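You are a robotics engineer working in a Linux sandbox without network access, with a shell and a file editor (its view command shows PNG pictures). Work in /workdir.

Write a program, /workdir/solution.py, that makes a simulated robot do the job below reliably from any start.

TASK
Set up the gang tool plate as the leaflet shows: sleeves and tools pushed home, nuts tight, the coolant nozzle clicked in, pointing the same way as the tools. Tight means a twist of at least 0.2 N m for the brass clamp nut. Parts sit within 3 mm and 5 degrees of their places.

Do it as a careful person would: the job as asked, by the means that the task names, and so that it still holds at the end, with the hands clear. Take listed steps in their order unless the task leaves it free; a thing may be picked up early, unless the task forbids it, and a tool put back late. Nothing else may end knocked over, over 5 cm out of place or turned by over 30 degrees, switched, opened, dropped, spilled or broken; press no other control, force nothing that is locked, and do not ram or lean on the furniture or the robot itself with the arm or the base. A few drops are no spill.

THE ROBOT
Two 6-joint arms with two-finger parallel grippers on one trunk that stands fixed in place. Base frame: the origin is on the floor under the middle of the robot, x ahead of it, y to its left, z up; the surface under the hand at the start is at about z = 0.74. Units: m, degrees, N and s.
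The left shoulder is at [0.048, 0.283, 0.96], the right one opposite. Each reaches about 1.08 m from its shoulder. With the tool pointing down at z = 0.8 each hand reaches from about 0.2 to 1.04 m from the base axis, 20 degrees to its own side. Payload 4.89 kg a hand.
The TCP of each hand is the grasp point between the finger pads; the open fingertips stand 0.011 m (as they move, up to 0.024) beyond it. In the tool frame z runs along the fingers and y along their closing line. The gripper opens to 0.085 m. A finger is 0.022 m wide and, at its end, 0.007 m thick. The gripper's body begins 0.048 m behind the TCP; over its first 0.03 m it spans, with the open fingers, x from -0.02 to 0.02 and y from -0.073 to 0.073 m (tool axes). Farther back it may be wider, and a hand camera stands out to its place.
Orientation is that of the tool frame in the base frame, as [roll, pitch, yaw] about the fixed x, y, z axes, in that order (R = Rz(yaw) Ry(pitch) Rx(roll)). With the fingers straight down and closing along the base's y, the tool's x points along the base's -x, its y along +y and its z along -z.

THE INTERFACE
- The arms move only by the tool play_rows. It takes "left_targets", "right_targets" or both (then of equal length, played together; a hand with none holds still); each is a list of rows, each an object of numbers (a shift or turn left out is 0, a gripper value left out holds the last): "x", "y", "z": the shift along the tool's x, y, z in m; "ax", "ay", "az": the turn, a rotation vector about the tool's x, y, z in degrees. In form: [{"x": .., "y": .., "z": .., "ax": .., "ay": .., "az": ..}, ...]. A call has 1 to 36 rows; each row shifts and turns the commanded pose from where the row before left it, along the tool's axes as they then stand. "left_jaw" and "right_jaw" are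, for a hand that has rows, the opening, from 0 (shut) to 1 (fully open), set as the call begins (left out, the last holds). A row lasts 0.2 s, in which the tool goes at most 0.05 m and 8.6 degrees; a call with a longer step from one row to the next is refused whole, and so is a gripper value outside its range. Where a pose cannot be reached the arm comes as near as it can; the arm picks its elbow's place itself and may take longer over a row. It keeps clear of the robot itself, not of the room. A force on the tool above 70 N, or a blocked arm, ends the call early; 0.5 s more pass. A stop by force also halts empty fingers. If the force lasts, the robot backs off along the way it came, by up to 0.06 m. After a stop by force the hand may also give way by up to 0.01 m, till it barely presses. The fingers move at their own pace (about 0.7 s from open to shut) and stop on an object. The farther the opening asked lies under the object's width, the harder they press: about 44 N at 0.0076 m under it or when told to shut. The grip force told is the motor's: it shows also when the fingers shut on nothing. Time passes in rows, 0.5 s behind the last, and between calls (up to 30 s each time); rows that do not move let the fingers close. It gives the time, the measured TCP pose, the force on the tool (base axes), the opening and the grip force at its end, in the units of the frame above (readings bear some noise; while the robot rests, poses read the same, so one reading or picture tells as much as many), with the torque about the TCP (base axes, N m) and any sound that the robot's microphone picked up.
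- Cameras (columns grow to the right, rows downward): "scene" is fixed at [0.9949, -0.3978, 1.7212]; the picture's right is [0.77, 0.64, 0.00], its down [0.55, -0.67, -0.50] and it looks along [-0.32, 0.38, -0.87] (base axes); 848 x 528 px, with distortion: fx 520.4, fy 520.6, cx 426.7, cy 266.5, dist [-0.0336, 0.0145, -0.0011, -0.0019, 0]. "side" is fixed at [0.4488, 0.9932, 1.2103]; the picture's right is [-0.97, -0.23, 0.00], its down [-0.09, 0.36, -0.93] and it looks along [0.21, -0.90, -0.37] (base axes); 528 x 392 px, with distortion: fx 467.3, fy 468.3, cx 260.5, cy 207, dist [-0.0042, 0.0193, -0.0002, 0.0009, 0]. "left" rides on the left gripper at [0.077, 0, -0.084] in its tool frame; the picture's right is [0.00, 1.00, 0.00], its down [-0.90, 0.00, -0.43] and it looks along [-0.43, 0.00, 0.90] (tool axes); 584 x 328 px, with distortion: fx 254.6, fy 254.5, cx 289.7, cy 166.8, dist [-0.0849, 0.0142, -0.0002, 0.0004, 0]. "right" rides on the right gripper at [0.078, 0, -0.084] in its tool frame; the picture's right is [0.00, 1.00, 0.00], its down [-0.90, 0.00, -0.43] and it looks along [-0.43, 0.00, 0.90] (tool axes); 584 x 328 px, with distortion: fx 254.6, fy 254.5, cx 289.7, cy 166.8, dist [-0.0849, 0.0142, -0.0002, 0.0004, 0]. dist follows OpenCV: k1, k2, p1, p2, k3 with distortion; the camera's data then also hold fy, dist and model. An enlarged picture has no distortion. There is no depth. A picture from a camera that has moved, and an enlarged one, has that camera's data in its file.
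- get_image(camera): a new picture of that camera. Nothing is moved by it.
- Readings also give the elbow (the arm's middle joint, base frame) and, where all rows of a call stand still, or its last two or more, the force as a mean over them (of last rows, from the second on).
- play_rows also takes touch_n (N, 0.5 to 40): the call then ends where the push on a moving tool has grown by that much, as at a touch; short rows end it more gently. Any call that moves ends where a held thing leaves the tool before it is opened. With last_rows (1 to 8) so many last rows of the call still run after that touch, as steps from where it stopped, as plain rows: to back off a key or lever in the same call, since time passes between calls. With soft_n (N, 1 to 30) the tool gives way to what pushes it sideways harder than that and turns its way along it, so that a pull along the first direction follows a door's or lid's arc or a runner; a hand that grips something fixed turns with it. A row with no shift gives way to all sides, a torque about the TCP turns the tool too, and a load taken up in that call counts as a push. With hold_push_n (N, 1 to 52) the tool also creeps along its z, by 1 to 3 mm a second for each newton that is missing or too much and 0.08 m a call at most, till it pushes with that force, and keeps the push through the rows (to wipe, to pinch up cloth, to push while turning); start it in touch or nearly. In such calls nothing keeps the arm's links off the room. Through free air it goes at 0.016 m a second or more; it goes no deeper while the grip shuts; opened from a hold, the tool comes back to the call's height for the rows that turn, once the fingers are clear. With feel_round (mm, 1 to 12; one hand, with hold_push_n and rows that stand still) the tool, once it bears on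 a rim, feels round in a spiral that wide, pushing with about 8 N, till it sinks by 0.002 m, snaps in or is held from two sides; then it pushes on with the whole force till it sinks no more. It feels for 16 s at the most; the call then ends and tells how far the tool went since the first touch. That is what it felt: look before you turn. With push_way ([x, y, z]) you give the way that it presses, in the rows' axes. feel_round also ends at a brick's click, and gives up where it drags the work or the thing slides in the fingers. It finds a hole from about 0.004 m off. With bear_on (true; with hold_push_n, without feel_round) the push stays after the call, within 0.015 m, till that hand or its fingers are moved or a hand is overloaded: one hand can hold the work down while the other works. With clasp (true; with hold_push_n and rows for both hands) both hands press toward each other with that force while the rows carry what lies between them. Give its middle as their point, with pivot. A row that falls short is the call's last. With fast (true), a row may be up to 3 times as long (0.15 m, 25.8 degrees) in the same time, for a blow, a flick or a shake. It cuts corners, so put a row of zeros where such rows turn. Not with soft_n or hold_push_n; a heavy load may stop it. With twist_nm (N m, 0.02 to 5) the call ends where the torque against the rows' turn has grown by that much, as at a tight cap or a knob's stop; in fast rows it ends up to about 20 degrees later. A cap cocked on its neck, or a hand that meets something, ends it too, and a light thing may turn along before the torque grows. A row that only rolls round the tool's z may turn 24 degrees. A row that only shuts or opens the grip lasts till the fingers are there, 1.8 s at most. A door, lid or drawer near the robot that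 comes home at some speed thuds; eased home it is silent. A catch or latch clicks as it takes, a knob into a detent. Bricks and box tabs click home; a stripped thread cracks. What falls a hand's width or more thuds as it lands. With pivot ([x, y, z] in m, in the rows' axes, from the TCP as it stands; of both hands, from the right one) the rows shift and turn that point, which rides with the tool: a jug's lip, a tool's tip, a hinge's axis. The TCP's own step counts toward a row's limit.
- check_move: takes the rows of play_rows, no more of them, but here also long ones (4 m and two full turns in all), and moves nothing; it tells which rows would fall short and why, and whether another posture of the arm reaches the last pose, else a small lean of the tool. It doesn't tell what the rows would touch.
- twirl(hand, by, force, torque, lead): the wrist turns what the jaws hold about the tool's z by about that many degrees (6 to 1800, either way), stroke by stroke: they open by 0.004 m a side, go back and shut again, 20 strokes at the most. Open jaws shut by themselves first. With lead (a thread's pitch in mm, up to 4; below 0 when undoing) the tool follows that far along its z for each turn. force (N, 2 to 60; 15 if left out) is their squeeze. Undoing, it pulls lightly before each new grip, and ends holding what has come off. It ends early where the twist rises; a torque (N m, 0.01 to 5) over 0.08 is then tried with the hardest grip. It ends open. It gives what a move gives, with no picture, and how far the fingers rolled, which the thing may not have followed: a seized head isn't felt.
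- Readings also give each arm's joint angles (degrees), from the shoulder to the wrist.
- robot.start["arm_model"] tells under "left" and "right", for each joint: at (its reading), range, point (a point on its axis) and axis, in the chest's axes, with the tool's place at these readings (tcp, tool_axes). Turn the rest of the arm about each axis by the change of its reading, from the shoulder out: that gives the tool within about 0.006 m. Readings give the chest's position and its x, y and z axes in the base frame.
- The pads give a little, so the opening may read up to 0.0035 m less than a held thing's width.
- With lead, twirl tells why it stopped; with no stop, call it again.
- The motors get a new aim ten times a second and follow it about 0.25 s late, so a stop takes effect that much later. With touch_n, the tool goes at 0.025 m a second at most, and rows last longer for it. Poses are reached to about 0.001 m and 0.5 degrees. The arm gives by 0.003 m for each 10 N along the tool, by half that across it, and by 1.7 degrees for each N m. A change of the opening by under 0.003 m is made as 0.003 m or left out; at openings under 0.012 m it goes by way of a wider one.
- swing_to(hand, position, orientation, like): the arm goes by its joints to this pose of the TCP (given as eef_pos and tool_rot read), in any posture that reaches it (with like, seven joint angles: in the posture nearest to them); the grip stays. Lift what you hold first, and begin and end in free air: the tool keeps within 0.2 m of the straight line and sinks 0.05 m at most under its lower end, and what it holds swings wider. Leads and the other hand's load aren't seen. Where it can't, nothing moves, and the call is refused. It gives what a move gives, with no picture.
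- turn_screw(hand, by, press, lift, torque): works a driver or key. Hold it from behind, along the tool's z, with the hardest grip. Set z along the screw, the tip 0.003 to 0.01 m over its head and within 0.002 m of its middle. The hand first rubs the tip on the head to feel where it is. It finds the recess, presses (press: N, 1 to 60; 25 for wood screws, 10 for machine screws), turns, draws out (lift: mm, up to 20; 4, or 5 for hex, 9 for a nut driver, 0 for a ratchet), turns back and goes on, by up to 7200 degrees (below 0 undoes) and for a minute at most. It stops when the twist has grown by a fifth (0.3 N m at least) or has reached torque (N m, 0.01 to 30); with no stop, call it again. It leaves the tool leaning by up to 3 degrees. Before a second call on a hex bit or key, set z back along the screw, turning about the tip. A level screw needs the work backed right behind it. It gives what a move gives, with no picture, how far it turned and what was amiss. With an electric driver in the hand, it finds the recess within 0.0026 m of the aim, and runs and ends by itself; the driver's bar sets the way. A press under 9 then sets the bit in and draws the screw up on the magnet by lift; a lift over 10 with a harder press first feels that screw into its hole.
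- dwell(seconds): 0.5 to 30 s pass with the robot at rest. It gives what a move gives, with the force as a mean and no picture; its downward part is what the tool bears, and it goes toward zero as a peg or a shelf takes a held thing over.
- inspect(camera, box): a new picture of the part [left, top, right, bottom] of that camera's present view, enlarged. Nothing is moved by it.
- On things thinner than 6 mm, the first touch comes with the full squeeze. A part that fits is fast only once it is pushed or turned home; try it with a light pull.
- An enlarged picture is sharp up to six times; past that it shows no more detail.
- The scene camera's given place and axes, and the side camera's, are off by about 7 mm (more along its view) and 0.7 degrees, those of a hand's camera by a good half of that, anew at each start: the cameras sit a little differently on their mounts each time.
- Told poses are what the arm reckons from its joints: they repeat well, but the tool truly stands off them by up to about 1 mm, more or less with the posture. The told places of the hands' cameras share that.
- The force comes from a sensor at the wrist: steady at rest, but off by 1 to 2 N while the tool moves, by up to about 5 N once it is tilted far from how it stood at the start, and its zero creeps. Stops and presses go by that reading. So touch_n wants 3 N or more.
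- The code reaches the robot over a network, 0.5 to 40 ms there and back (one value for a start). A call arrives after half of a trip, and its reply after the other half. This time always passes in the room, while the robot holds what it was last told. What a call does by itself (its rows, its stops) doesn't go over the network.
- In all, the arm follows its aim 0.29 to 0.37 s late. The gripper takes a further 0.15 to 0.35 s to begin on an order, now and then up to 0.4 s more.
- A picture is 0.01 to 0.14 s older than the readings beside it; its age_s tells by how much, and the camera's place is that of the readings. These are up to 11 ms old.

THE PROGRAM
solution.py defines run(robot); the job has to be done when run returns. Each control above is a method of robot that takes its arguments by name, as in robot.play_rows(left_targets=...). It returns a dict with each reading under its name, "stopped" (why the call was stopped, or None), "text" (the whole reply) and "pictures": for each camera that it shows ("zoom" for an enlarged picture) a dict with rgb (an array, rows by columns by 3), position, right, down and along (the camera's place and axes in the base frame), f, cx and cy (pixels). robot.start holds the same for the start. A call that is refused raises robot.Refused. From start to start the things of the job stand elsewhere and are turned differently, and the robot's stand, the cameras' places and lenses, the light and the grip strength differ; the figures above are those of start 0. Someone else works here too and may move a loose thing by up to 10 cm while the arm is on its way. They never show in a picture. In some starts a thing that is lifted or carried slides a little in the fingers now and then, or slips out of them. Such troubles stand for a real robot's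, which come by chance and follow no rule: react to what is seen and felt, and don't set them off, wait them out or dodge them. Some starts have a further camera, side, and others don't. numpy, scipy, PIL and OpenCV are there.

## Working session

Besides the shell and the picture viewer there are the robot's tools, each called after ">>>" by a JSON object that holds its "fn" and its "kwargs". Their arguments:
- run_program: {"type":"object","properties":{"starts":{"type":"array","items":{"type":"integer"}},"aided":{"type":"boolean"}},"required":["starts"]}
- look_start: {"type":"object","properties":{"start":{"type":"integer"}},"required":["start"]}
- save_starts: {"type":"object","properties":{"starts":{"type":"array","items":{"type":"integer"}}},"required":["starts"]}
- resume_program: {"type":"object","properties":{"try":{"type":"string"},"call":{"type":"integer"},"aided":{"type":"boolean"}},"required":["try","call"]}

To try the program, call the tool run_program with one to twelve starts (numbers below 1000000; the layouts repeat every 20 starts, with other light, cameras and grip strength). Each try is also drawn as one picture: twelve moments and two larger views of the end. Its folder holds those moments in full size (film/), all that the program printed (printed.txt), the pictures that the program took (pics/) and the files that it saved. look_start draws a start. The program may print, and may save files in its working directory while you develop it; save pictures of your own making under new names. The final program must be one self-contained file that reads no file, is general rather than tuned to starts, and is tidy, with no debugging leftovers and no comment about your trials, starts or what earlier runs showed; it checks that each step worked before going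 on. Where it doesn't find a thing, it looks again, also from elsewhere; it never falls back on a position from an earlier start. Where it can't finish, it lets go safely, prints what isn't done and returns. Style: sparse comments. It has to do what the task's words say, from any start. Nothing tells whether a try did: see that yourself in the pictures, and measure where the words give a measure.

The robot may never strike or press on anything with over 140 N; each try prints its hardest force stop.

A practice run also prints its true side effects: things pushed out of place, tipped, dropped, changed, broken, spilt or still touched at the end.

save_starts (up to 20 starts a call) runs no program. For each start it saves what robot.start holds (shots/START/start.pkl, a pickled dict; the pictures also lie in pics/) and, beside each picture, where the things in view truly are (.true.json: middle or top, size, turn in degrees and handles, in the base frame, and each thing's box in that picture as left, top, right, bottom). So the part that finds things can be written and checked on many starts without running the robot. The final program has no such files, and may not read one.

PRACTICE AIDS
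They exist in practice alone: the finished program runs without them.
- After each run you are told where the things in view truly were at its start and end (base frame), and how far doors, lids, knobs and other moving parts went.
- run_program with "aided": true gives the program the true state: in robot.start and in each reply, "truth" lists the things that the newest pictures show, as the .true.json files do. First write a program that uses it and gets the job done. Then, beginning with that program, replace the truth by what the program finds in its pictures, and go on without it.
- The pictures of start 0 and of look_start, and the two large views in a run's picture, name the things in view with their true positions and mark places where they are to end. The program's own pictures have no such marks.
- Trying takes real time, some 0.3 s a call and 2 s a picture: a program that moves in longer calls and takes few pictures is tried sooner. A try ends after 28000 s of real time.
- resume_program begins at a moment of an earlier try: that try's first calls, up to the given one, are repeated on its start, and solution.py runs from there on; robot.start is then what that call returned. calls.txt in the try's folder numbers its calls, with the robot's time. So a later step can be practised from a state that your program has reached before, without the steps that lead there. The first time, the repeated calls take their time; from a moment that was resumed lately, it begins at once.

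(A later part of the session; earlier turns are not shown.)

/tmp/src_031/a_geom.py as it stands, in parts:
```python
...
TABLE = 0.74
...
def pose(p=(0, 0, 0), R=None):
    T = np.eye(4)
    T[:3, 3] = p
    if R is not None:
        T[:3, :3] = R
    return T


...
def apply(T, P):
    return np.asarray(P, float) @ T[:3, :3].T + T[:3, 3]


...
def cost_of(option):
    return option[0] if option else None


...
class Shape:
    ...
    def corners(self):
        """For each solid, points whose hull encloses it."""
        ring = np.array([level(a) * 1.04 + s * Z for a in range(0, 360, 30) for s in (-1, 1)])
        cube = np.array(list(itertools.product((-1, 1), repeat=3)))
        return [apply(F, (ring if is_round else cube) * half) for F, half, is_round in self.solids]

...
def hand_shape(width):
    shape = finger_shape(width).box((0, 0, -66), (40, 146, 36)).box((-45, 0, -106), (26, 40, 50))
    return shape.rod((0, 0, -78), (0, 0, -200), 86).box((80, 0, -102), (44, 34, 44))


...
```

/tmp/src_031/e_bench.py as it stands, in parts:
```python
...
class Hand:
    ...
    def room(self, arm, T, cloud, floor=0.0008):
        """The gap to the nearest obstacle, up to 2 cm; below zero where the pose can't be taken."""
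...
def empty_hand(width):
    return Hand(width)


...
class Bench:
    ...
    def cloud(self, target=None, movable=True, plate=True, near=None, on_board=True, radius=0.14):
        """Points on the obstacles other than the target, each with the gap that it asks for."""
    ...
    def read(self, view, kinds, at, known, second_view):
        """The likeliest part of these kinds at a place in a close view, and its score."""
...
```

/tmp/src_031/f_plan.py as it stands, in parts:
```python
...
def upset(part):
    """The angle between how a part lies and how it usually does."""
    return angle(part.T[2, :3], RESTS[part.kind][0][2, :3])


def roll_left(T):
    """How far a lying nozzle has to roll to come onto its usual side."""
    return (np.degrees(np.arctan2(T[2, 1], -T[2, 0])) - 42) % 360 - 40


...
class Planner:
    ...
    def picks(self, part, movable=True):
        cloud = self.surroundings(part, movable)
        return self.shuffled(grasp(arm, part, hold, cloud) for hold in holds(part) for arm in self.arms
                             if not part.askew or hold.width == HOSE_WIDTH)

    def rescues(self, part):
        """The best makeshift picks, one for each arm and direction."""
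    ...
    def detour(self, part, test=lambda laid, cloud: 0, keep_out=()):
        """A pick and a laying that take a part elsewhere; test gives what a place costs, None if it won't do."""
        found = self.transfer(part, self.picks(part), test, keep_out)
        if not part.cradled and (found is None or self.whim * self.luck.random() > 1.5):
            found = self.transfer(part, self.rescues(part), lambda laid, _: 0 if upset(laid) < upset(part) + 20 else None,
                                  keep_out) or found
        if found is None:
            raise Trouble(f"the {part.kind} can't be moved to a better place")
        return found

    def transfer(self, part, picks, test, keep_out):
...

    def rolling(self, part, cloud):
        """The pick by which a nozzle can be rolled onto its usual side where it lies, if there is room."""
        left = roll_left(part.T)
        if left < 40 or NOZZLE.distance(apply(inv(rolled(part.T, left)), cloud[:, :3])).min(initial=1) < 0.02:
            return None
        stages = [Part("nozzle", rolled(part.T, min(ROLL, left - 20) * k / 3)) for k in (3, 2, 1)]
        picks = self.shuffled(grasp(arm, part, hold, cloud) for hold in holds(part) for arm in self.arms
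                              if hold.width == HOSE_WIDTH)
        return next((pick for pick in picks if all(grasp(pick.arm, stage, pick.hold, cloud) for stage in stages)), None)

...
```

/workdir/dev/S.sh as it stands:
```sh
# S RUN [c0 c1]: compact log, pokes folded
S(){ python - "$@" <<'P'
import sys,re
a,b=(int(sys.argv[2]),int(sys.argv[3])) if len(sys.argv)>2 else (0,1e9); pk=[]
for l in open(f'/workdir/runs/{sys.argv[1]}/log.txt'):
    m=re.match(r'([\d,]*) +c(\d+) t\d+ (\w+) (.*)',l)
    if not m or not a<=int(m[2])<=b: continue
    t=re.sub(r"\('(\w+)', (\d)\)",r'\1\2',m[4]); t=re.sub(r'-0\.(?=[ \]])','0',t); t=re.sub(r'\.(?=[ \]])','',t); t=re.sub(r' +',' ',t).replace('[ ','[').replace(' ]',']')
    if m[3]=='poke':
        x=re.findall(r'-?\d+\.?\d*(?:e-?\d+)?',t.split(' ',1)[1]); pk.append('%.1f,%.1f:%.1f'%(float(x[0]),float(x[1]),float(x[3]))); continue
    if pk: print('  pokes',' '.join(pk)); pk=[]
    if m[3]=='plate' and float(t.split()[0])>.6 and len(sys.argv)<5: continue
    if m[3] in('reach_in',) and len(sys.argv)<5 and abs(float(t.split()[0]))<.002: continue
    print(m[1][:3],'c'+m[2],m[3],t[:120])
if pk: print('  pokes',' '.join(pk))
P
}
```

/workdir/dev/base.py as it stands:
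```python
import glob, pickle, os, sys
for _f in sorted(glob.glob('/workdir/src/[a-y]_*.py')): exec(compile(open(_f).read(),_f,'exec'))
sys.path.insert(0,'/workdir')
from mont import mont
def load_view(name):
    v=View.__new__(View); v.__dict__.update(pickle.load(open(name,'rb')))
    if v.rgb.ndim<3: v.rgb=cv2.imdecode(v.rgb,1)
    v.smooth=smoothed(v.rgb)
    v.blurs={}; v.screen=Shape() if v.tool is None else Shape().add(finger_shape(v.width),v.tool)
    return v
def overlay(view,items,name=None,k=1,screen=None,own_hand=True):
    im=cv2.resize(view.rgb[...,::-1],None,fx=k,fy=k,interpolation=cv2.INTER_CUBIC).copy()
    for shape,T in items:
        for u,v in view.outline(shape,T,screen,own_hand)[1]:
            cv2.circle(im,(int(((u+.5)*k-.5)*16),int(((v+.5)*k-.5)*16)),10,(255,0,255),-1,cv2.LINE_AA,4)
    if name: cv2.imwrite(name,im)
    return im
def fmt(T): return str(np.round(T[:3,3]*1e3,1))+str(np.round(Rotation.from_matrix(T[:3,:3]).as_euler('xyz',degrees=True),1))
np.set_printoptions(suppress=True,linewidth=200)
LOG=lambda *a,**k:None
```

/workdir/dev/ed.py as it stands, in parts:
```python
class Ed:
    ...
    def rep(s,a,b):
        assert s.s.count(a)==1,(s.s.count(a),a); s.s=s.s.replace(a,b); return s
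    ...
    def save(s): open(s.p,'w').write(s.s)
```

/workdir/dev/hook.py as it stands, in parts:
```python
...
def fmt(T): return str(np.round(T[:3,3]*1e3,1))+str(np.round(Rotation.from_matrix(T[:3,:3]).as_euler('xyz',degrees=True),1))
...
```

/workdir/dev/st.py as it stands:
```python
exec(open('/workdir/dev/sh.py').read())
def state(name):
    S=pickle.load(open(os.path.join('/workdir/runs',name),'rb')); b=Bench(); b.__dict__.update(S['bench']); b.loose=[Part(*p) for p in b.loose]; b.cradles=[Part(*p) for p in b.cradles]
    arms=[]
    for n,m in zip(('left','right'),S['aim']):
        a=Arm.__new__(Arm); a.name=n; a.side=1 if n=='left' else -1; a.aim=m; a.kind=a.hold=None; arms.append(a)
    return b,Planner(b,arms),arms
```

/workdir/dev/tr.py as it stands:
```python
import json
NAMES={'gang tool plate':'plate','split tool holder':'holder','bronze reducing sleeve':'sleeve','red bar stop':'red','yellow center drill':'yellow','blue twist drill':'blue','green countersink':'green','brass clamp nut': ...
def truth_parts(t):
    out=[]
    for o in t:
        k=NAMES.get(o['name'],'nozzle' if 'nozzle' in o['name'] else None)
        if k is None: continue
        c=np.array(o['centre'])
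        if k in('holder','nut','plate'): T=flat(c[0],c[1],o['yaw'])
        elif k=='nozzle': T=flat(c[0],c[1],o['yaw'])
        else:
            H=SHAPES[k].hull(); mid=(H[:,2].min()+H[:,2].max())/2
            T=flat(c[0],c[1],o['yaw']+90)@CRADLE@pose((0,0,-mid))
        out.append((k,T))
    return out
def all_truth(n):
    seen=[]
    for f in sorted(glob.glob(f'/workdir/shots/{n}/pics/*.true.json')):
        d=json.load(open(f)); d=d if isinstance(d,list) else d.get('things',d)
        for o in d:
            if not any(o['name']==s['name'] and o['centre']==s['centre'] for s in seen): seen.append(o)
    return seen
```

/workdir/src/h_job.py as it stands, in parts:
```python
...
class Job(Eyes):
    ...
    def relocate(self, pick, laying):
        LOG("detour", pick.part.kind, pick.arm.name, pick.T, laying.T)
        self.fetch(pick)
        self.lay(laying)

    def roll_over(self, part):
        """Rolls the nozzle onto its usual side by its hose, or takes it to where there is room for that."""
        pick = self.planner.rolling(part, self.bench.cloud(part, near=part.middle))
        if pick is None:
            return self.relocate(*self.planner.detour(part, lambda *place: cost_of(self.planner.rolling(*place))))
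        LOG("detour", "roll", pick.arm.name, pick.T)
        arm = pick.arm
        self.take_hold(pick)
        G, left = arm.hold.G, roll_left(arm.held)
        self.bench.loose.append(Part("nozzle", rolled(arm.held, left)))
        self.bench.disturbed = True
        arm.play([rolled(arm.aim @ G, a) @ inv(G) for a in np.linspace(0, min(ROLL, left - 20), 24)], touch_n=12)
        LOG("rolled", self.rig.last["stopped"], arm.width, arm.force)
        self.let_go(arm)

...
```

```bash
cd /workdir && . dev/S.sh; grep -n MOVED v/mock3/log.txt; S ../v/mock3 640 860 v | grep -v "identify\|reach_in\|glance" | cut -c1-170 | head -44
```

```text
74:MOVED nut
201 c640 near nozzle 0.854 [0 0.1 0][0.1 0.2 -0.1]
 c644 closed nozzle 0.0195 [0 0 0][0 0 0]
 c647 trouble nozzle0 the nozzle has slipped out of the fingers
203 c653 plate 0.809 [0 0.1 0][0 0 0.1]
204 c653 measure nozzle0 0.222 0 [0 0 0][2.2 1.7 16]
 c653 detour nozzle right [608 118.7 766.3][180 -30 -12.6] [491.6 93.5 766.3][180 -30.2 -30]
206 c659 near nozzle 0.961 [0.1 0 0][-0.1 -0.3 -0.2]
 c663 closed nozzle 0.0195 [0 0 0][0 0 0]
207 c667 held nozzle 0.838 [0 -0.1 -0.2][-0.1 0.1 0.1]
 c672 moved nozzle0 something has been laid somewhere else
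208 c674 plate 0.804 [-0.1 0 0][0 0 0.1]
209 c674 measure nozzle0 0.256 0 [0 0 0][2.1 1.7 15.7]
 c674 pick nozzle0 right 1.69
 c677 moved nozzle0 the nozzle lies differently
211 c680 plate 0.757 [-0.1 0 0][0 0 0]
212 c680 measure nozzle0 0.228 0 [0 0 0][2 1.7 15.6]
 c680 detour nozzle left [499.3 89.2 767.3][180 0 150] [509.8 82.7 767.3][180 0.2 150]
214 c687 near nozzle 0.796 [0 0 0][0.2 0.3 0.1]
 c691 closed nozzle 0.0195 [0 0 0][0 0 0]
215 c695 held nozzle 0.688 [0 0 0][0 0.1 -0.1]
 c700 moved nozzle0 something has been laid somewhere else
216 c702 plate 0.745 [0.4 0 0][0 0 -0.3]
217 c702 measure nozzle0 0.209 0 [0 0 0][2.2 1.7 16]
 c702 detour nozzle left [524.6 74.1 767.3][180 0 150] [524.6 74.1 767.3][180 0 150]
219 c708 near nozzle 0.834 [0 0 0][0.2 0.3 0]
 c712 closed nozzle 0.0195 [0 0 0][0 0 0]
220 c716 held nozzle 0.704 [0 -0.1 -0.1][0 0.1 -0.1]
 c721 moved nozzle0 something has been laid somewhere else
221 c723 plate 0.747 [-0.1 0.1 0][0 0 0]
222 c723 measure nozzle0 0.201 0 [0 0 0][2.1 1.7 15.8]
 c723 detour nozzle right [520.7 76.4 766.9][180 15 150] [569.3 23.6 766.9][180 15 -30]
224 c730 near nozzle 0.807 [0.4 -0.3 0][-0.7 -1.1 0]
 c734 closed nozzle 0.0195 [0 0 0][0 0 0]
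225 c738 held nozzle 0.683 [0.8 0 -0.4][0 -0.3 0]
 c743 moved nozzle0 something has been laid somewhere else
226 c745 plate 0.793 [-0.1 0 0][0 0 0.1]
227 c745 measure nozzle0 0.227 0 [0 0 0][2.1 1.6 15.9]
 c745 detour roll left [531.2 90.1 762.7][-180 -58 -114.3]
229 c752 near nozzle 0.817 [0.1 -0.1 0][-0.2 -0.5 0.3]
 c756 closed nozzle 0.0126 [0 0 0][0 0 0]
 c757 rolled force 0.0126 [0 0 0]
 c760 moved nozzle0 something has been laid somewhere else
230 c762 plate 0.76 [0 0 0][0 0 0]
231 c762 measure nozzle0 0.214 0 [0 0 0][2.1 1.7 15.9]
```

```bash
cd /workdir && export OMP_NUM_THREADS=1; cat > /tmp/t3.py <<'E'
exec(open('/workdir/dev/st.py').read())
b,p,arms=state('../v/mock3/state_745.pkl')
q=b.loose[0]; T=pose((.5312,.0901,.7627),Rotation.from_euler('xyz',(-180,-58,-114.3),degrees=True).as_matrix())
for r in (.14,.17,.19,.25,1): c=b.cloud(q,near=q.middle,radius=r); print(r,len(c),empty_hand(.028).room(arms[0],T,c))
print(fmt(b.plate),fmt(q.T))
b,p,arms=state('../v/mock3/state_702.pkl'); q=b.loose[0]
print(len(p.picks(q)), p.transfer(q,p.picks(q),lambda *pl:cost_of(p.rolling(*pl)),()) is None)
E
python /tmp/t3.py; . dev/S.sh; S ../v/mock3 763 860 | grep -v "identify\|reach_in\|glance" | cut -c1-330 | head
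```

```text
0.14 4052 0.0011696499911384318
0.17 5916 0.0011696499911384318
0.19 7224 0.0011696499911384318
0.25 10292 0.0011696499911384318
1 28887 0.0011696499911384318
[710.1 175.  740. ][  0.    0.  -65.9] [580.2  17.4 750. ][-90.   8.  60.]
60 False
 c769 moved nozzle0 the nozzle lies differently
235 c771 measure nozzle0 0.214 0 [0 0 0][2.1 1.8 15.9]
 c771 detour roll right [512.3 63 782.5][180 -45 -119.1]
237 c777 near nozzle 0.799 [0 0 0][4 -2.5 1.1]
 c781 closed nozzle 0.0151 [0.1 0 0][0 0.1 0]
 c782 rolled None 0.0151 [0 0 0]
 c785 moved nozzle0 something has been laid somewhere else
239 c787 measure nozzle0 0.214 0 [0 0 0][2.1 1.7 15.9]
 c787 pick nozzle0 right 1.67
241 c793 near nozzle 0.802 [-0.2 0.2 0][0.1 0.2 0]
```

```bash
cd /workdir && export OMP_NUM_THREADS=1; python - <<'E'
exec(open('/workdir/dev/ed.py').read())
e=Ed('f_plan.py')
e.rep('''    def rolling(self, part, cloud):''','''    def rolling(self, part, cloud, gap=0.003):''')
e.rep('''        left = roll_left(part.T)
        if left < 40 or''','''        left, cloud = roll_left(part.T), cloud + (0, 0, 0, gap)
        if left < 40 or''')
e.rep('''        found = self.transfer(part, self.picks(part), test, keep_out)
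        if not part.cradled and (found is None or self.whim * self.luck.random() > 1.5):
            found = self.transfer(part, self.rescues(part), lambda laid, _: 0 if upset(laid) < upset(part) + 20 else None,
                                  keep_out) or found
''','''        def elsewhere(laid, _):
            return 0 if upset(laid) < upset(part) + 20 and np.linalg.norm(laid.middle - part.middle) > 0.04 else None

        found = self.transfer(part, self.picks(part), test, keep_out)
        if not part.cradled and (found is None or self.whim * self.luck.random() > 1.5):
            found = self.transfer(part, self.rescues(part), elsewhere, keep_out) or found
''')
e.save()
Ed('h_job.py').rep('''            return self.relocate(*self.planner.detour(part, lambda *place: cost_of(self.planner.rolling(*place))))
''','''            roomy = self.planner.detour(part, lambda laid, cloud: cost_of(self.planner.rolling(laid, cloud, 0.012)))
            return self.relocate(*roomy)
''').save()
E
./mk.sh; (python dev/mock.py 3 9 0.004 0.015 > /tmp/m1.txt 2>&1 &  python dev/mock.py 7 11 0.005 0.015 > /tmp/m2.txt 2>&1; wait); tail -qn 3 /tmp/m1.txt /tmp/m2.txt | cut -c1-300;  ./final.sh; rm -rf /tmp/src_031; cp -r src /tmp/src_031; cp solution.py /tmp/final_031.py
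```

```text
2700 solution.py
The gang tool plate is set up.
calls 812 t 1327.6000000000533 real 395 fail {'hol0': 0.3, 'sle1': 1, 'stage': 0.5, 'nut3': 0.3, 'noz0': 4.4}
layout 3 on 17 {'hit c706': 1, 'hit c707': 1, 'hit c708': 1, 'unreachable': 26}
The gang tool plate is set up.
calls 687 t 1157.2000000000255 real 233 fail {'stage': 0.5, 'nut3': 1.3, 'noz0': 0.3}
layout 7 on 17 {}
unused []
0
2611 solution.py
```

```bash
cd /workdir && . dev/S.sh; S ../v/mock3 600 860 | grep -E " (trouble|moved|detour|pick|rolled|near|closed) " | cut -c1-130 | head -40; grep -n "hit c" -B6 dev/mock.py | cut -c1-260
```

```text
 c626 detour nozzle right [468.5 250.7 767.4][-180 0 -156.3] [463.9 305.6 767.3][179.9 -0.2 150]
 c634 moved nozzle0 the nozzle isn't where it was
 c634 detour nozzle left [481.3 276 767.1][180 0 28.7] [463.7 305.7 767.3][179.9 0.7 150]
203 c641 near nozzle 0.813 [0.1 0 0][0.1 -0.1 0]
 c645 closed nozzle 0.0195 [0 0 0][0 -0.1 0]
 c654 moved nozzle0 something has been laid somewhere else
 c654 pick nozzle0 right 2.25
206 c661 near nozzle 0.853 [0 0 0][0.1 0.2 -0.2]
 c665 closed nozzle 0.0195 [0.1 0 0][0 0.1 0]
 c668 trouble nozzle0 the nozzle has slipped out of the fingers
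 c674 detour nozzle left [506.4 225.2 767.2][-180 -7 -125.9] [549.3 304.6 767.2][-180 -6.9 30]
211 c681 near nozzle 0.843 [-0.1 -0.1 0][-0.3 0.2 0.1]
 c685 closed nozzle 0.0195 [0 0 0][0 -0.1 0]
 c694 moved nozzle0 something has been laid somewhere else
 c696 detour roll left [478.4 308.1 762.7][180 -58 -54.3]
216 c702 near nozzle 0.794 [0.1 0 0][0.1 -0.4 0.1]
 c706 closed nozzle 0.0126 [-0.1 0 -0.2][0 0 0]
 c707 rolled force 0.0126 [0 0 0]
 c710 moved nozzle0 something has been laid somewhere else
 c712 pick nozzle0 right 2.32
 c719 moved nozzle0 the nozzle lies differently
 c722 detour nozzle right [552.7 287.4 766.3][-180 -30 32] [543.8 301.4 766.6][180 -29.4 30]
 c728 moved nozzle0 the nozzle lies differently
 c730 detour roll left [492.3 278.5 777.8][180 -58 -59.2]
228 c737 near nozzle 0.809 [0.1 0 0][-25 -15.6 -6]
 c741 closed nozzle 0 [0.1 0 0.1][0 0 0]
 c742 trouble nozzle0 the fingers didn't close on the nozzle
 c749 detour nozzle right [499.2 268.9 785.5][180 0 124.2] [499 273.2 786.1][177.2 -29.4 130.1]
 c753 moved nozzle0 the nozzle lies differently
 c755 detour roll left [493.4 276.8 781.5][-180 45 121.7]
235 c762 near nozzle 0.808 [0 0 0][12.4 8 2.6]
 c766 closed nozzle 0.0154 [0.1 0 -0.1][0 0 0]
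 c767 rolled None 0.0154 [0 0 0]
 c770 moved nozzle0 something has been laid somewhere else
 c773 pick nozzle0 right 4.02
239 c780 near nozzle 0.846 [0 0 0][0.1 -0.2 -0.2]
 c784 closed nozzle 0.0195 [0 0 0][0 0 0]
128-                if T[2,3]<old[2,3] and apply(T@G,CLOUDS[k])[:,2].min()<TABLE-.0005: return s.reply('force')
129-                if not hit and low>TABLE+.05 and s.rng.random()<s.pd:
130-                    s.held[h]=None; s.w[h]=0; s.parts.append(s.somewhere(k,(T@G)[:3,3],.03,RESTS[k][s.rng.integers(len(RESTS[k]))*(s.rng.random()<.6)])); print('DROPPED',k,fmt(s.parts[-1].T),file=LOGF); return s.reply('left the tool')
131-            elif T[2,3]<old[2,3] and low<0.7688 and any(p.cradled and apart(p.T,T)<.025 for p in s.parts): return s.reply('force')
132-            if low<1.0:
133-                gap=s.obstacles('plate' if x and x[0]=='plate' else None).distance(apply(T,HP(round(s.w[h],3)))).min()
134:                if gap<-0.0012 or low<TABLE: s.warn['hit c%d'%DBG['calls']]+=1
```

```bash
cd /workdir && export OMP_NUM_THREADS=1; grep -n "low=" dev/mock.py | cut -c1-200; cat > /tmp/t3.py <<'E'
exec(open('/workdir/dev/st.py').read())
b,p,arms=state('../v/mock3/state_696.pkl')
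q=b.loose[0]; k=p.rolling(q,b.cloud(q,near=q.middle)); T=pose((.4784,.3081,.7627),Rotation.from_euler('xyz',(-180,-58,-54.3),degrees=True).as_matrix())
for w in (.028,.013): print([round(apply(T,c)[:,2].min()-TABLE,4) for c in hand_shape(w).corners()])
print(fmt(k.T))
E
python /tmp/t3.py; . dev/S.sh; S 030_start100 713 731 v | cut -c1-130
```

```text
4:COL=dict(holder=(32,33,36),nut=(200,165,40),sleeve=(170,95,35),plate=(190,192,200),red=(175,30,30),yellow=(215,180,25),blue=(35,75,180),green=(25,130,60))
121:            x=s.held[h]; low=apply(T,empty_hand(round(s.w[h],3)).ends)[:,2].min()
[np.float64(0.0018), np.float64(0.0037), np.float64(0.0064), np.float64(0.0183), np.float64(0.0018), np.float64(0.0037), np.float64(0.0064), np.float64(0.0183), np.float64(0.0312), np.float64(0.0164), np.float64(0.0261), np.float64(0.1143)]
[np.float64(0.0015), np.float64(0.0034), np.float64(0.0061), np.float64(0.018), np.float64(0.0015), np.float64(0.0034), np.float64(0.0061), np.float64(0.018), np.float64(0.0312), np.float64(0.0164), np.float64(0.0261), np.float64(0.1143)]
[478.4 308.1 762.7][180.  -58.  -54.3]
 c713 moved nozzle0 something has been laid somewhere else
 c713 detour roll left [531.2 440.1 762.7][-180 -58 -114.3]
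196 c715 identify ['nozzle'] [0.528 0.405 0.749] nozzle[574.7 363.9 750][-89.5 7.4 56.6]0.74 0.869
197 c719 near nozzle 0.762 [-0.3 0.1 0][0.1 0 -0.3]
 c722 reach_in 0.000105 None
 c723 closed nozzle 0.012 [0.6 0 -0.4][0 0 0]
 c724 rolled None 0.0115 [-0.5 0.7 0.4]
 c727 moved nozzle0 something has been laid somewhere else
 c727 pick nozzle0 left 1.91
198 c730 identify ['nozzle'] [0.498 0.366 0.749] nozzle[546.4 327.2 750][90.3 7.9 -139.7]0.74 0.826
 c731 moved nozzle0 the nozzle lies differently
 c731 pick nozzle0 left 1.89
```

```bash
cd /workdir && cmp solution.py /tmp/final_031.py && wc -l solution.py && python -c "import ast;ast.parse(open('solution.py').read())" && grep -n "LOG\|open(" solution.py | head
```

```text
2611 solution.py
```

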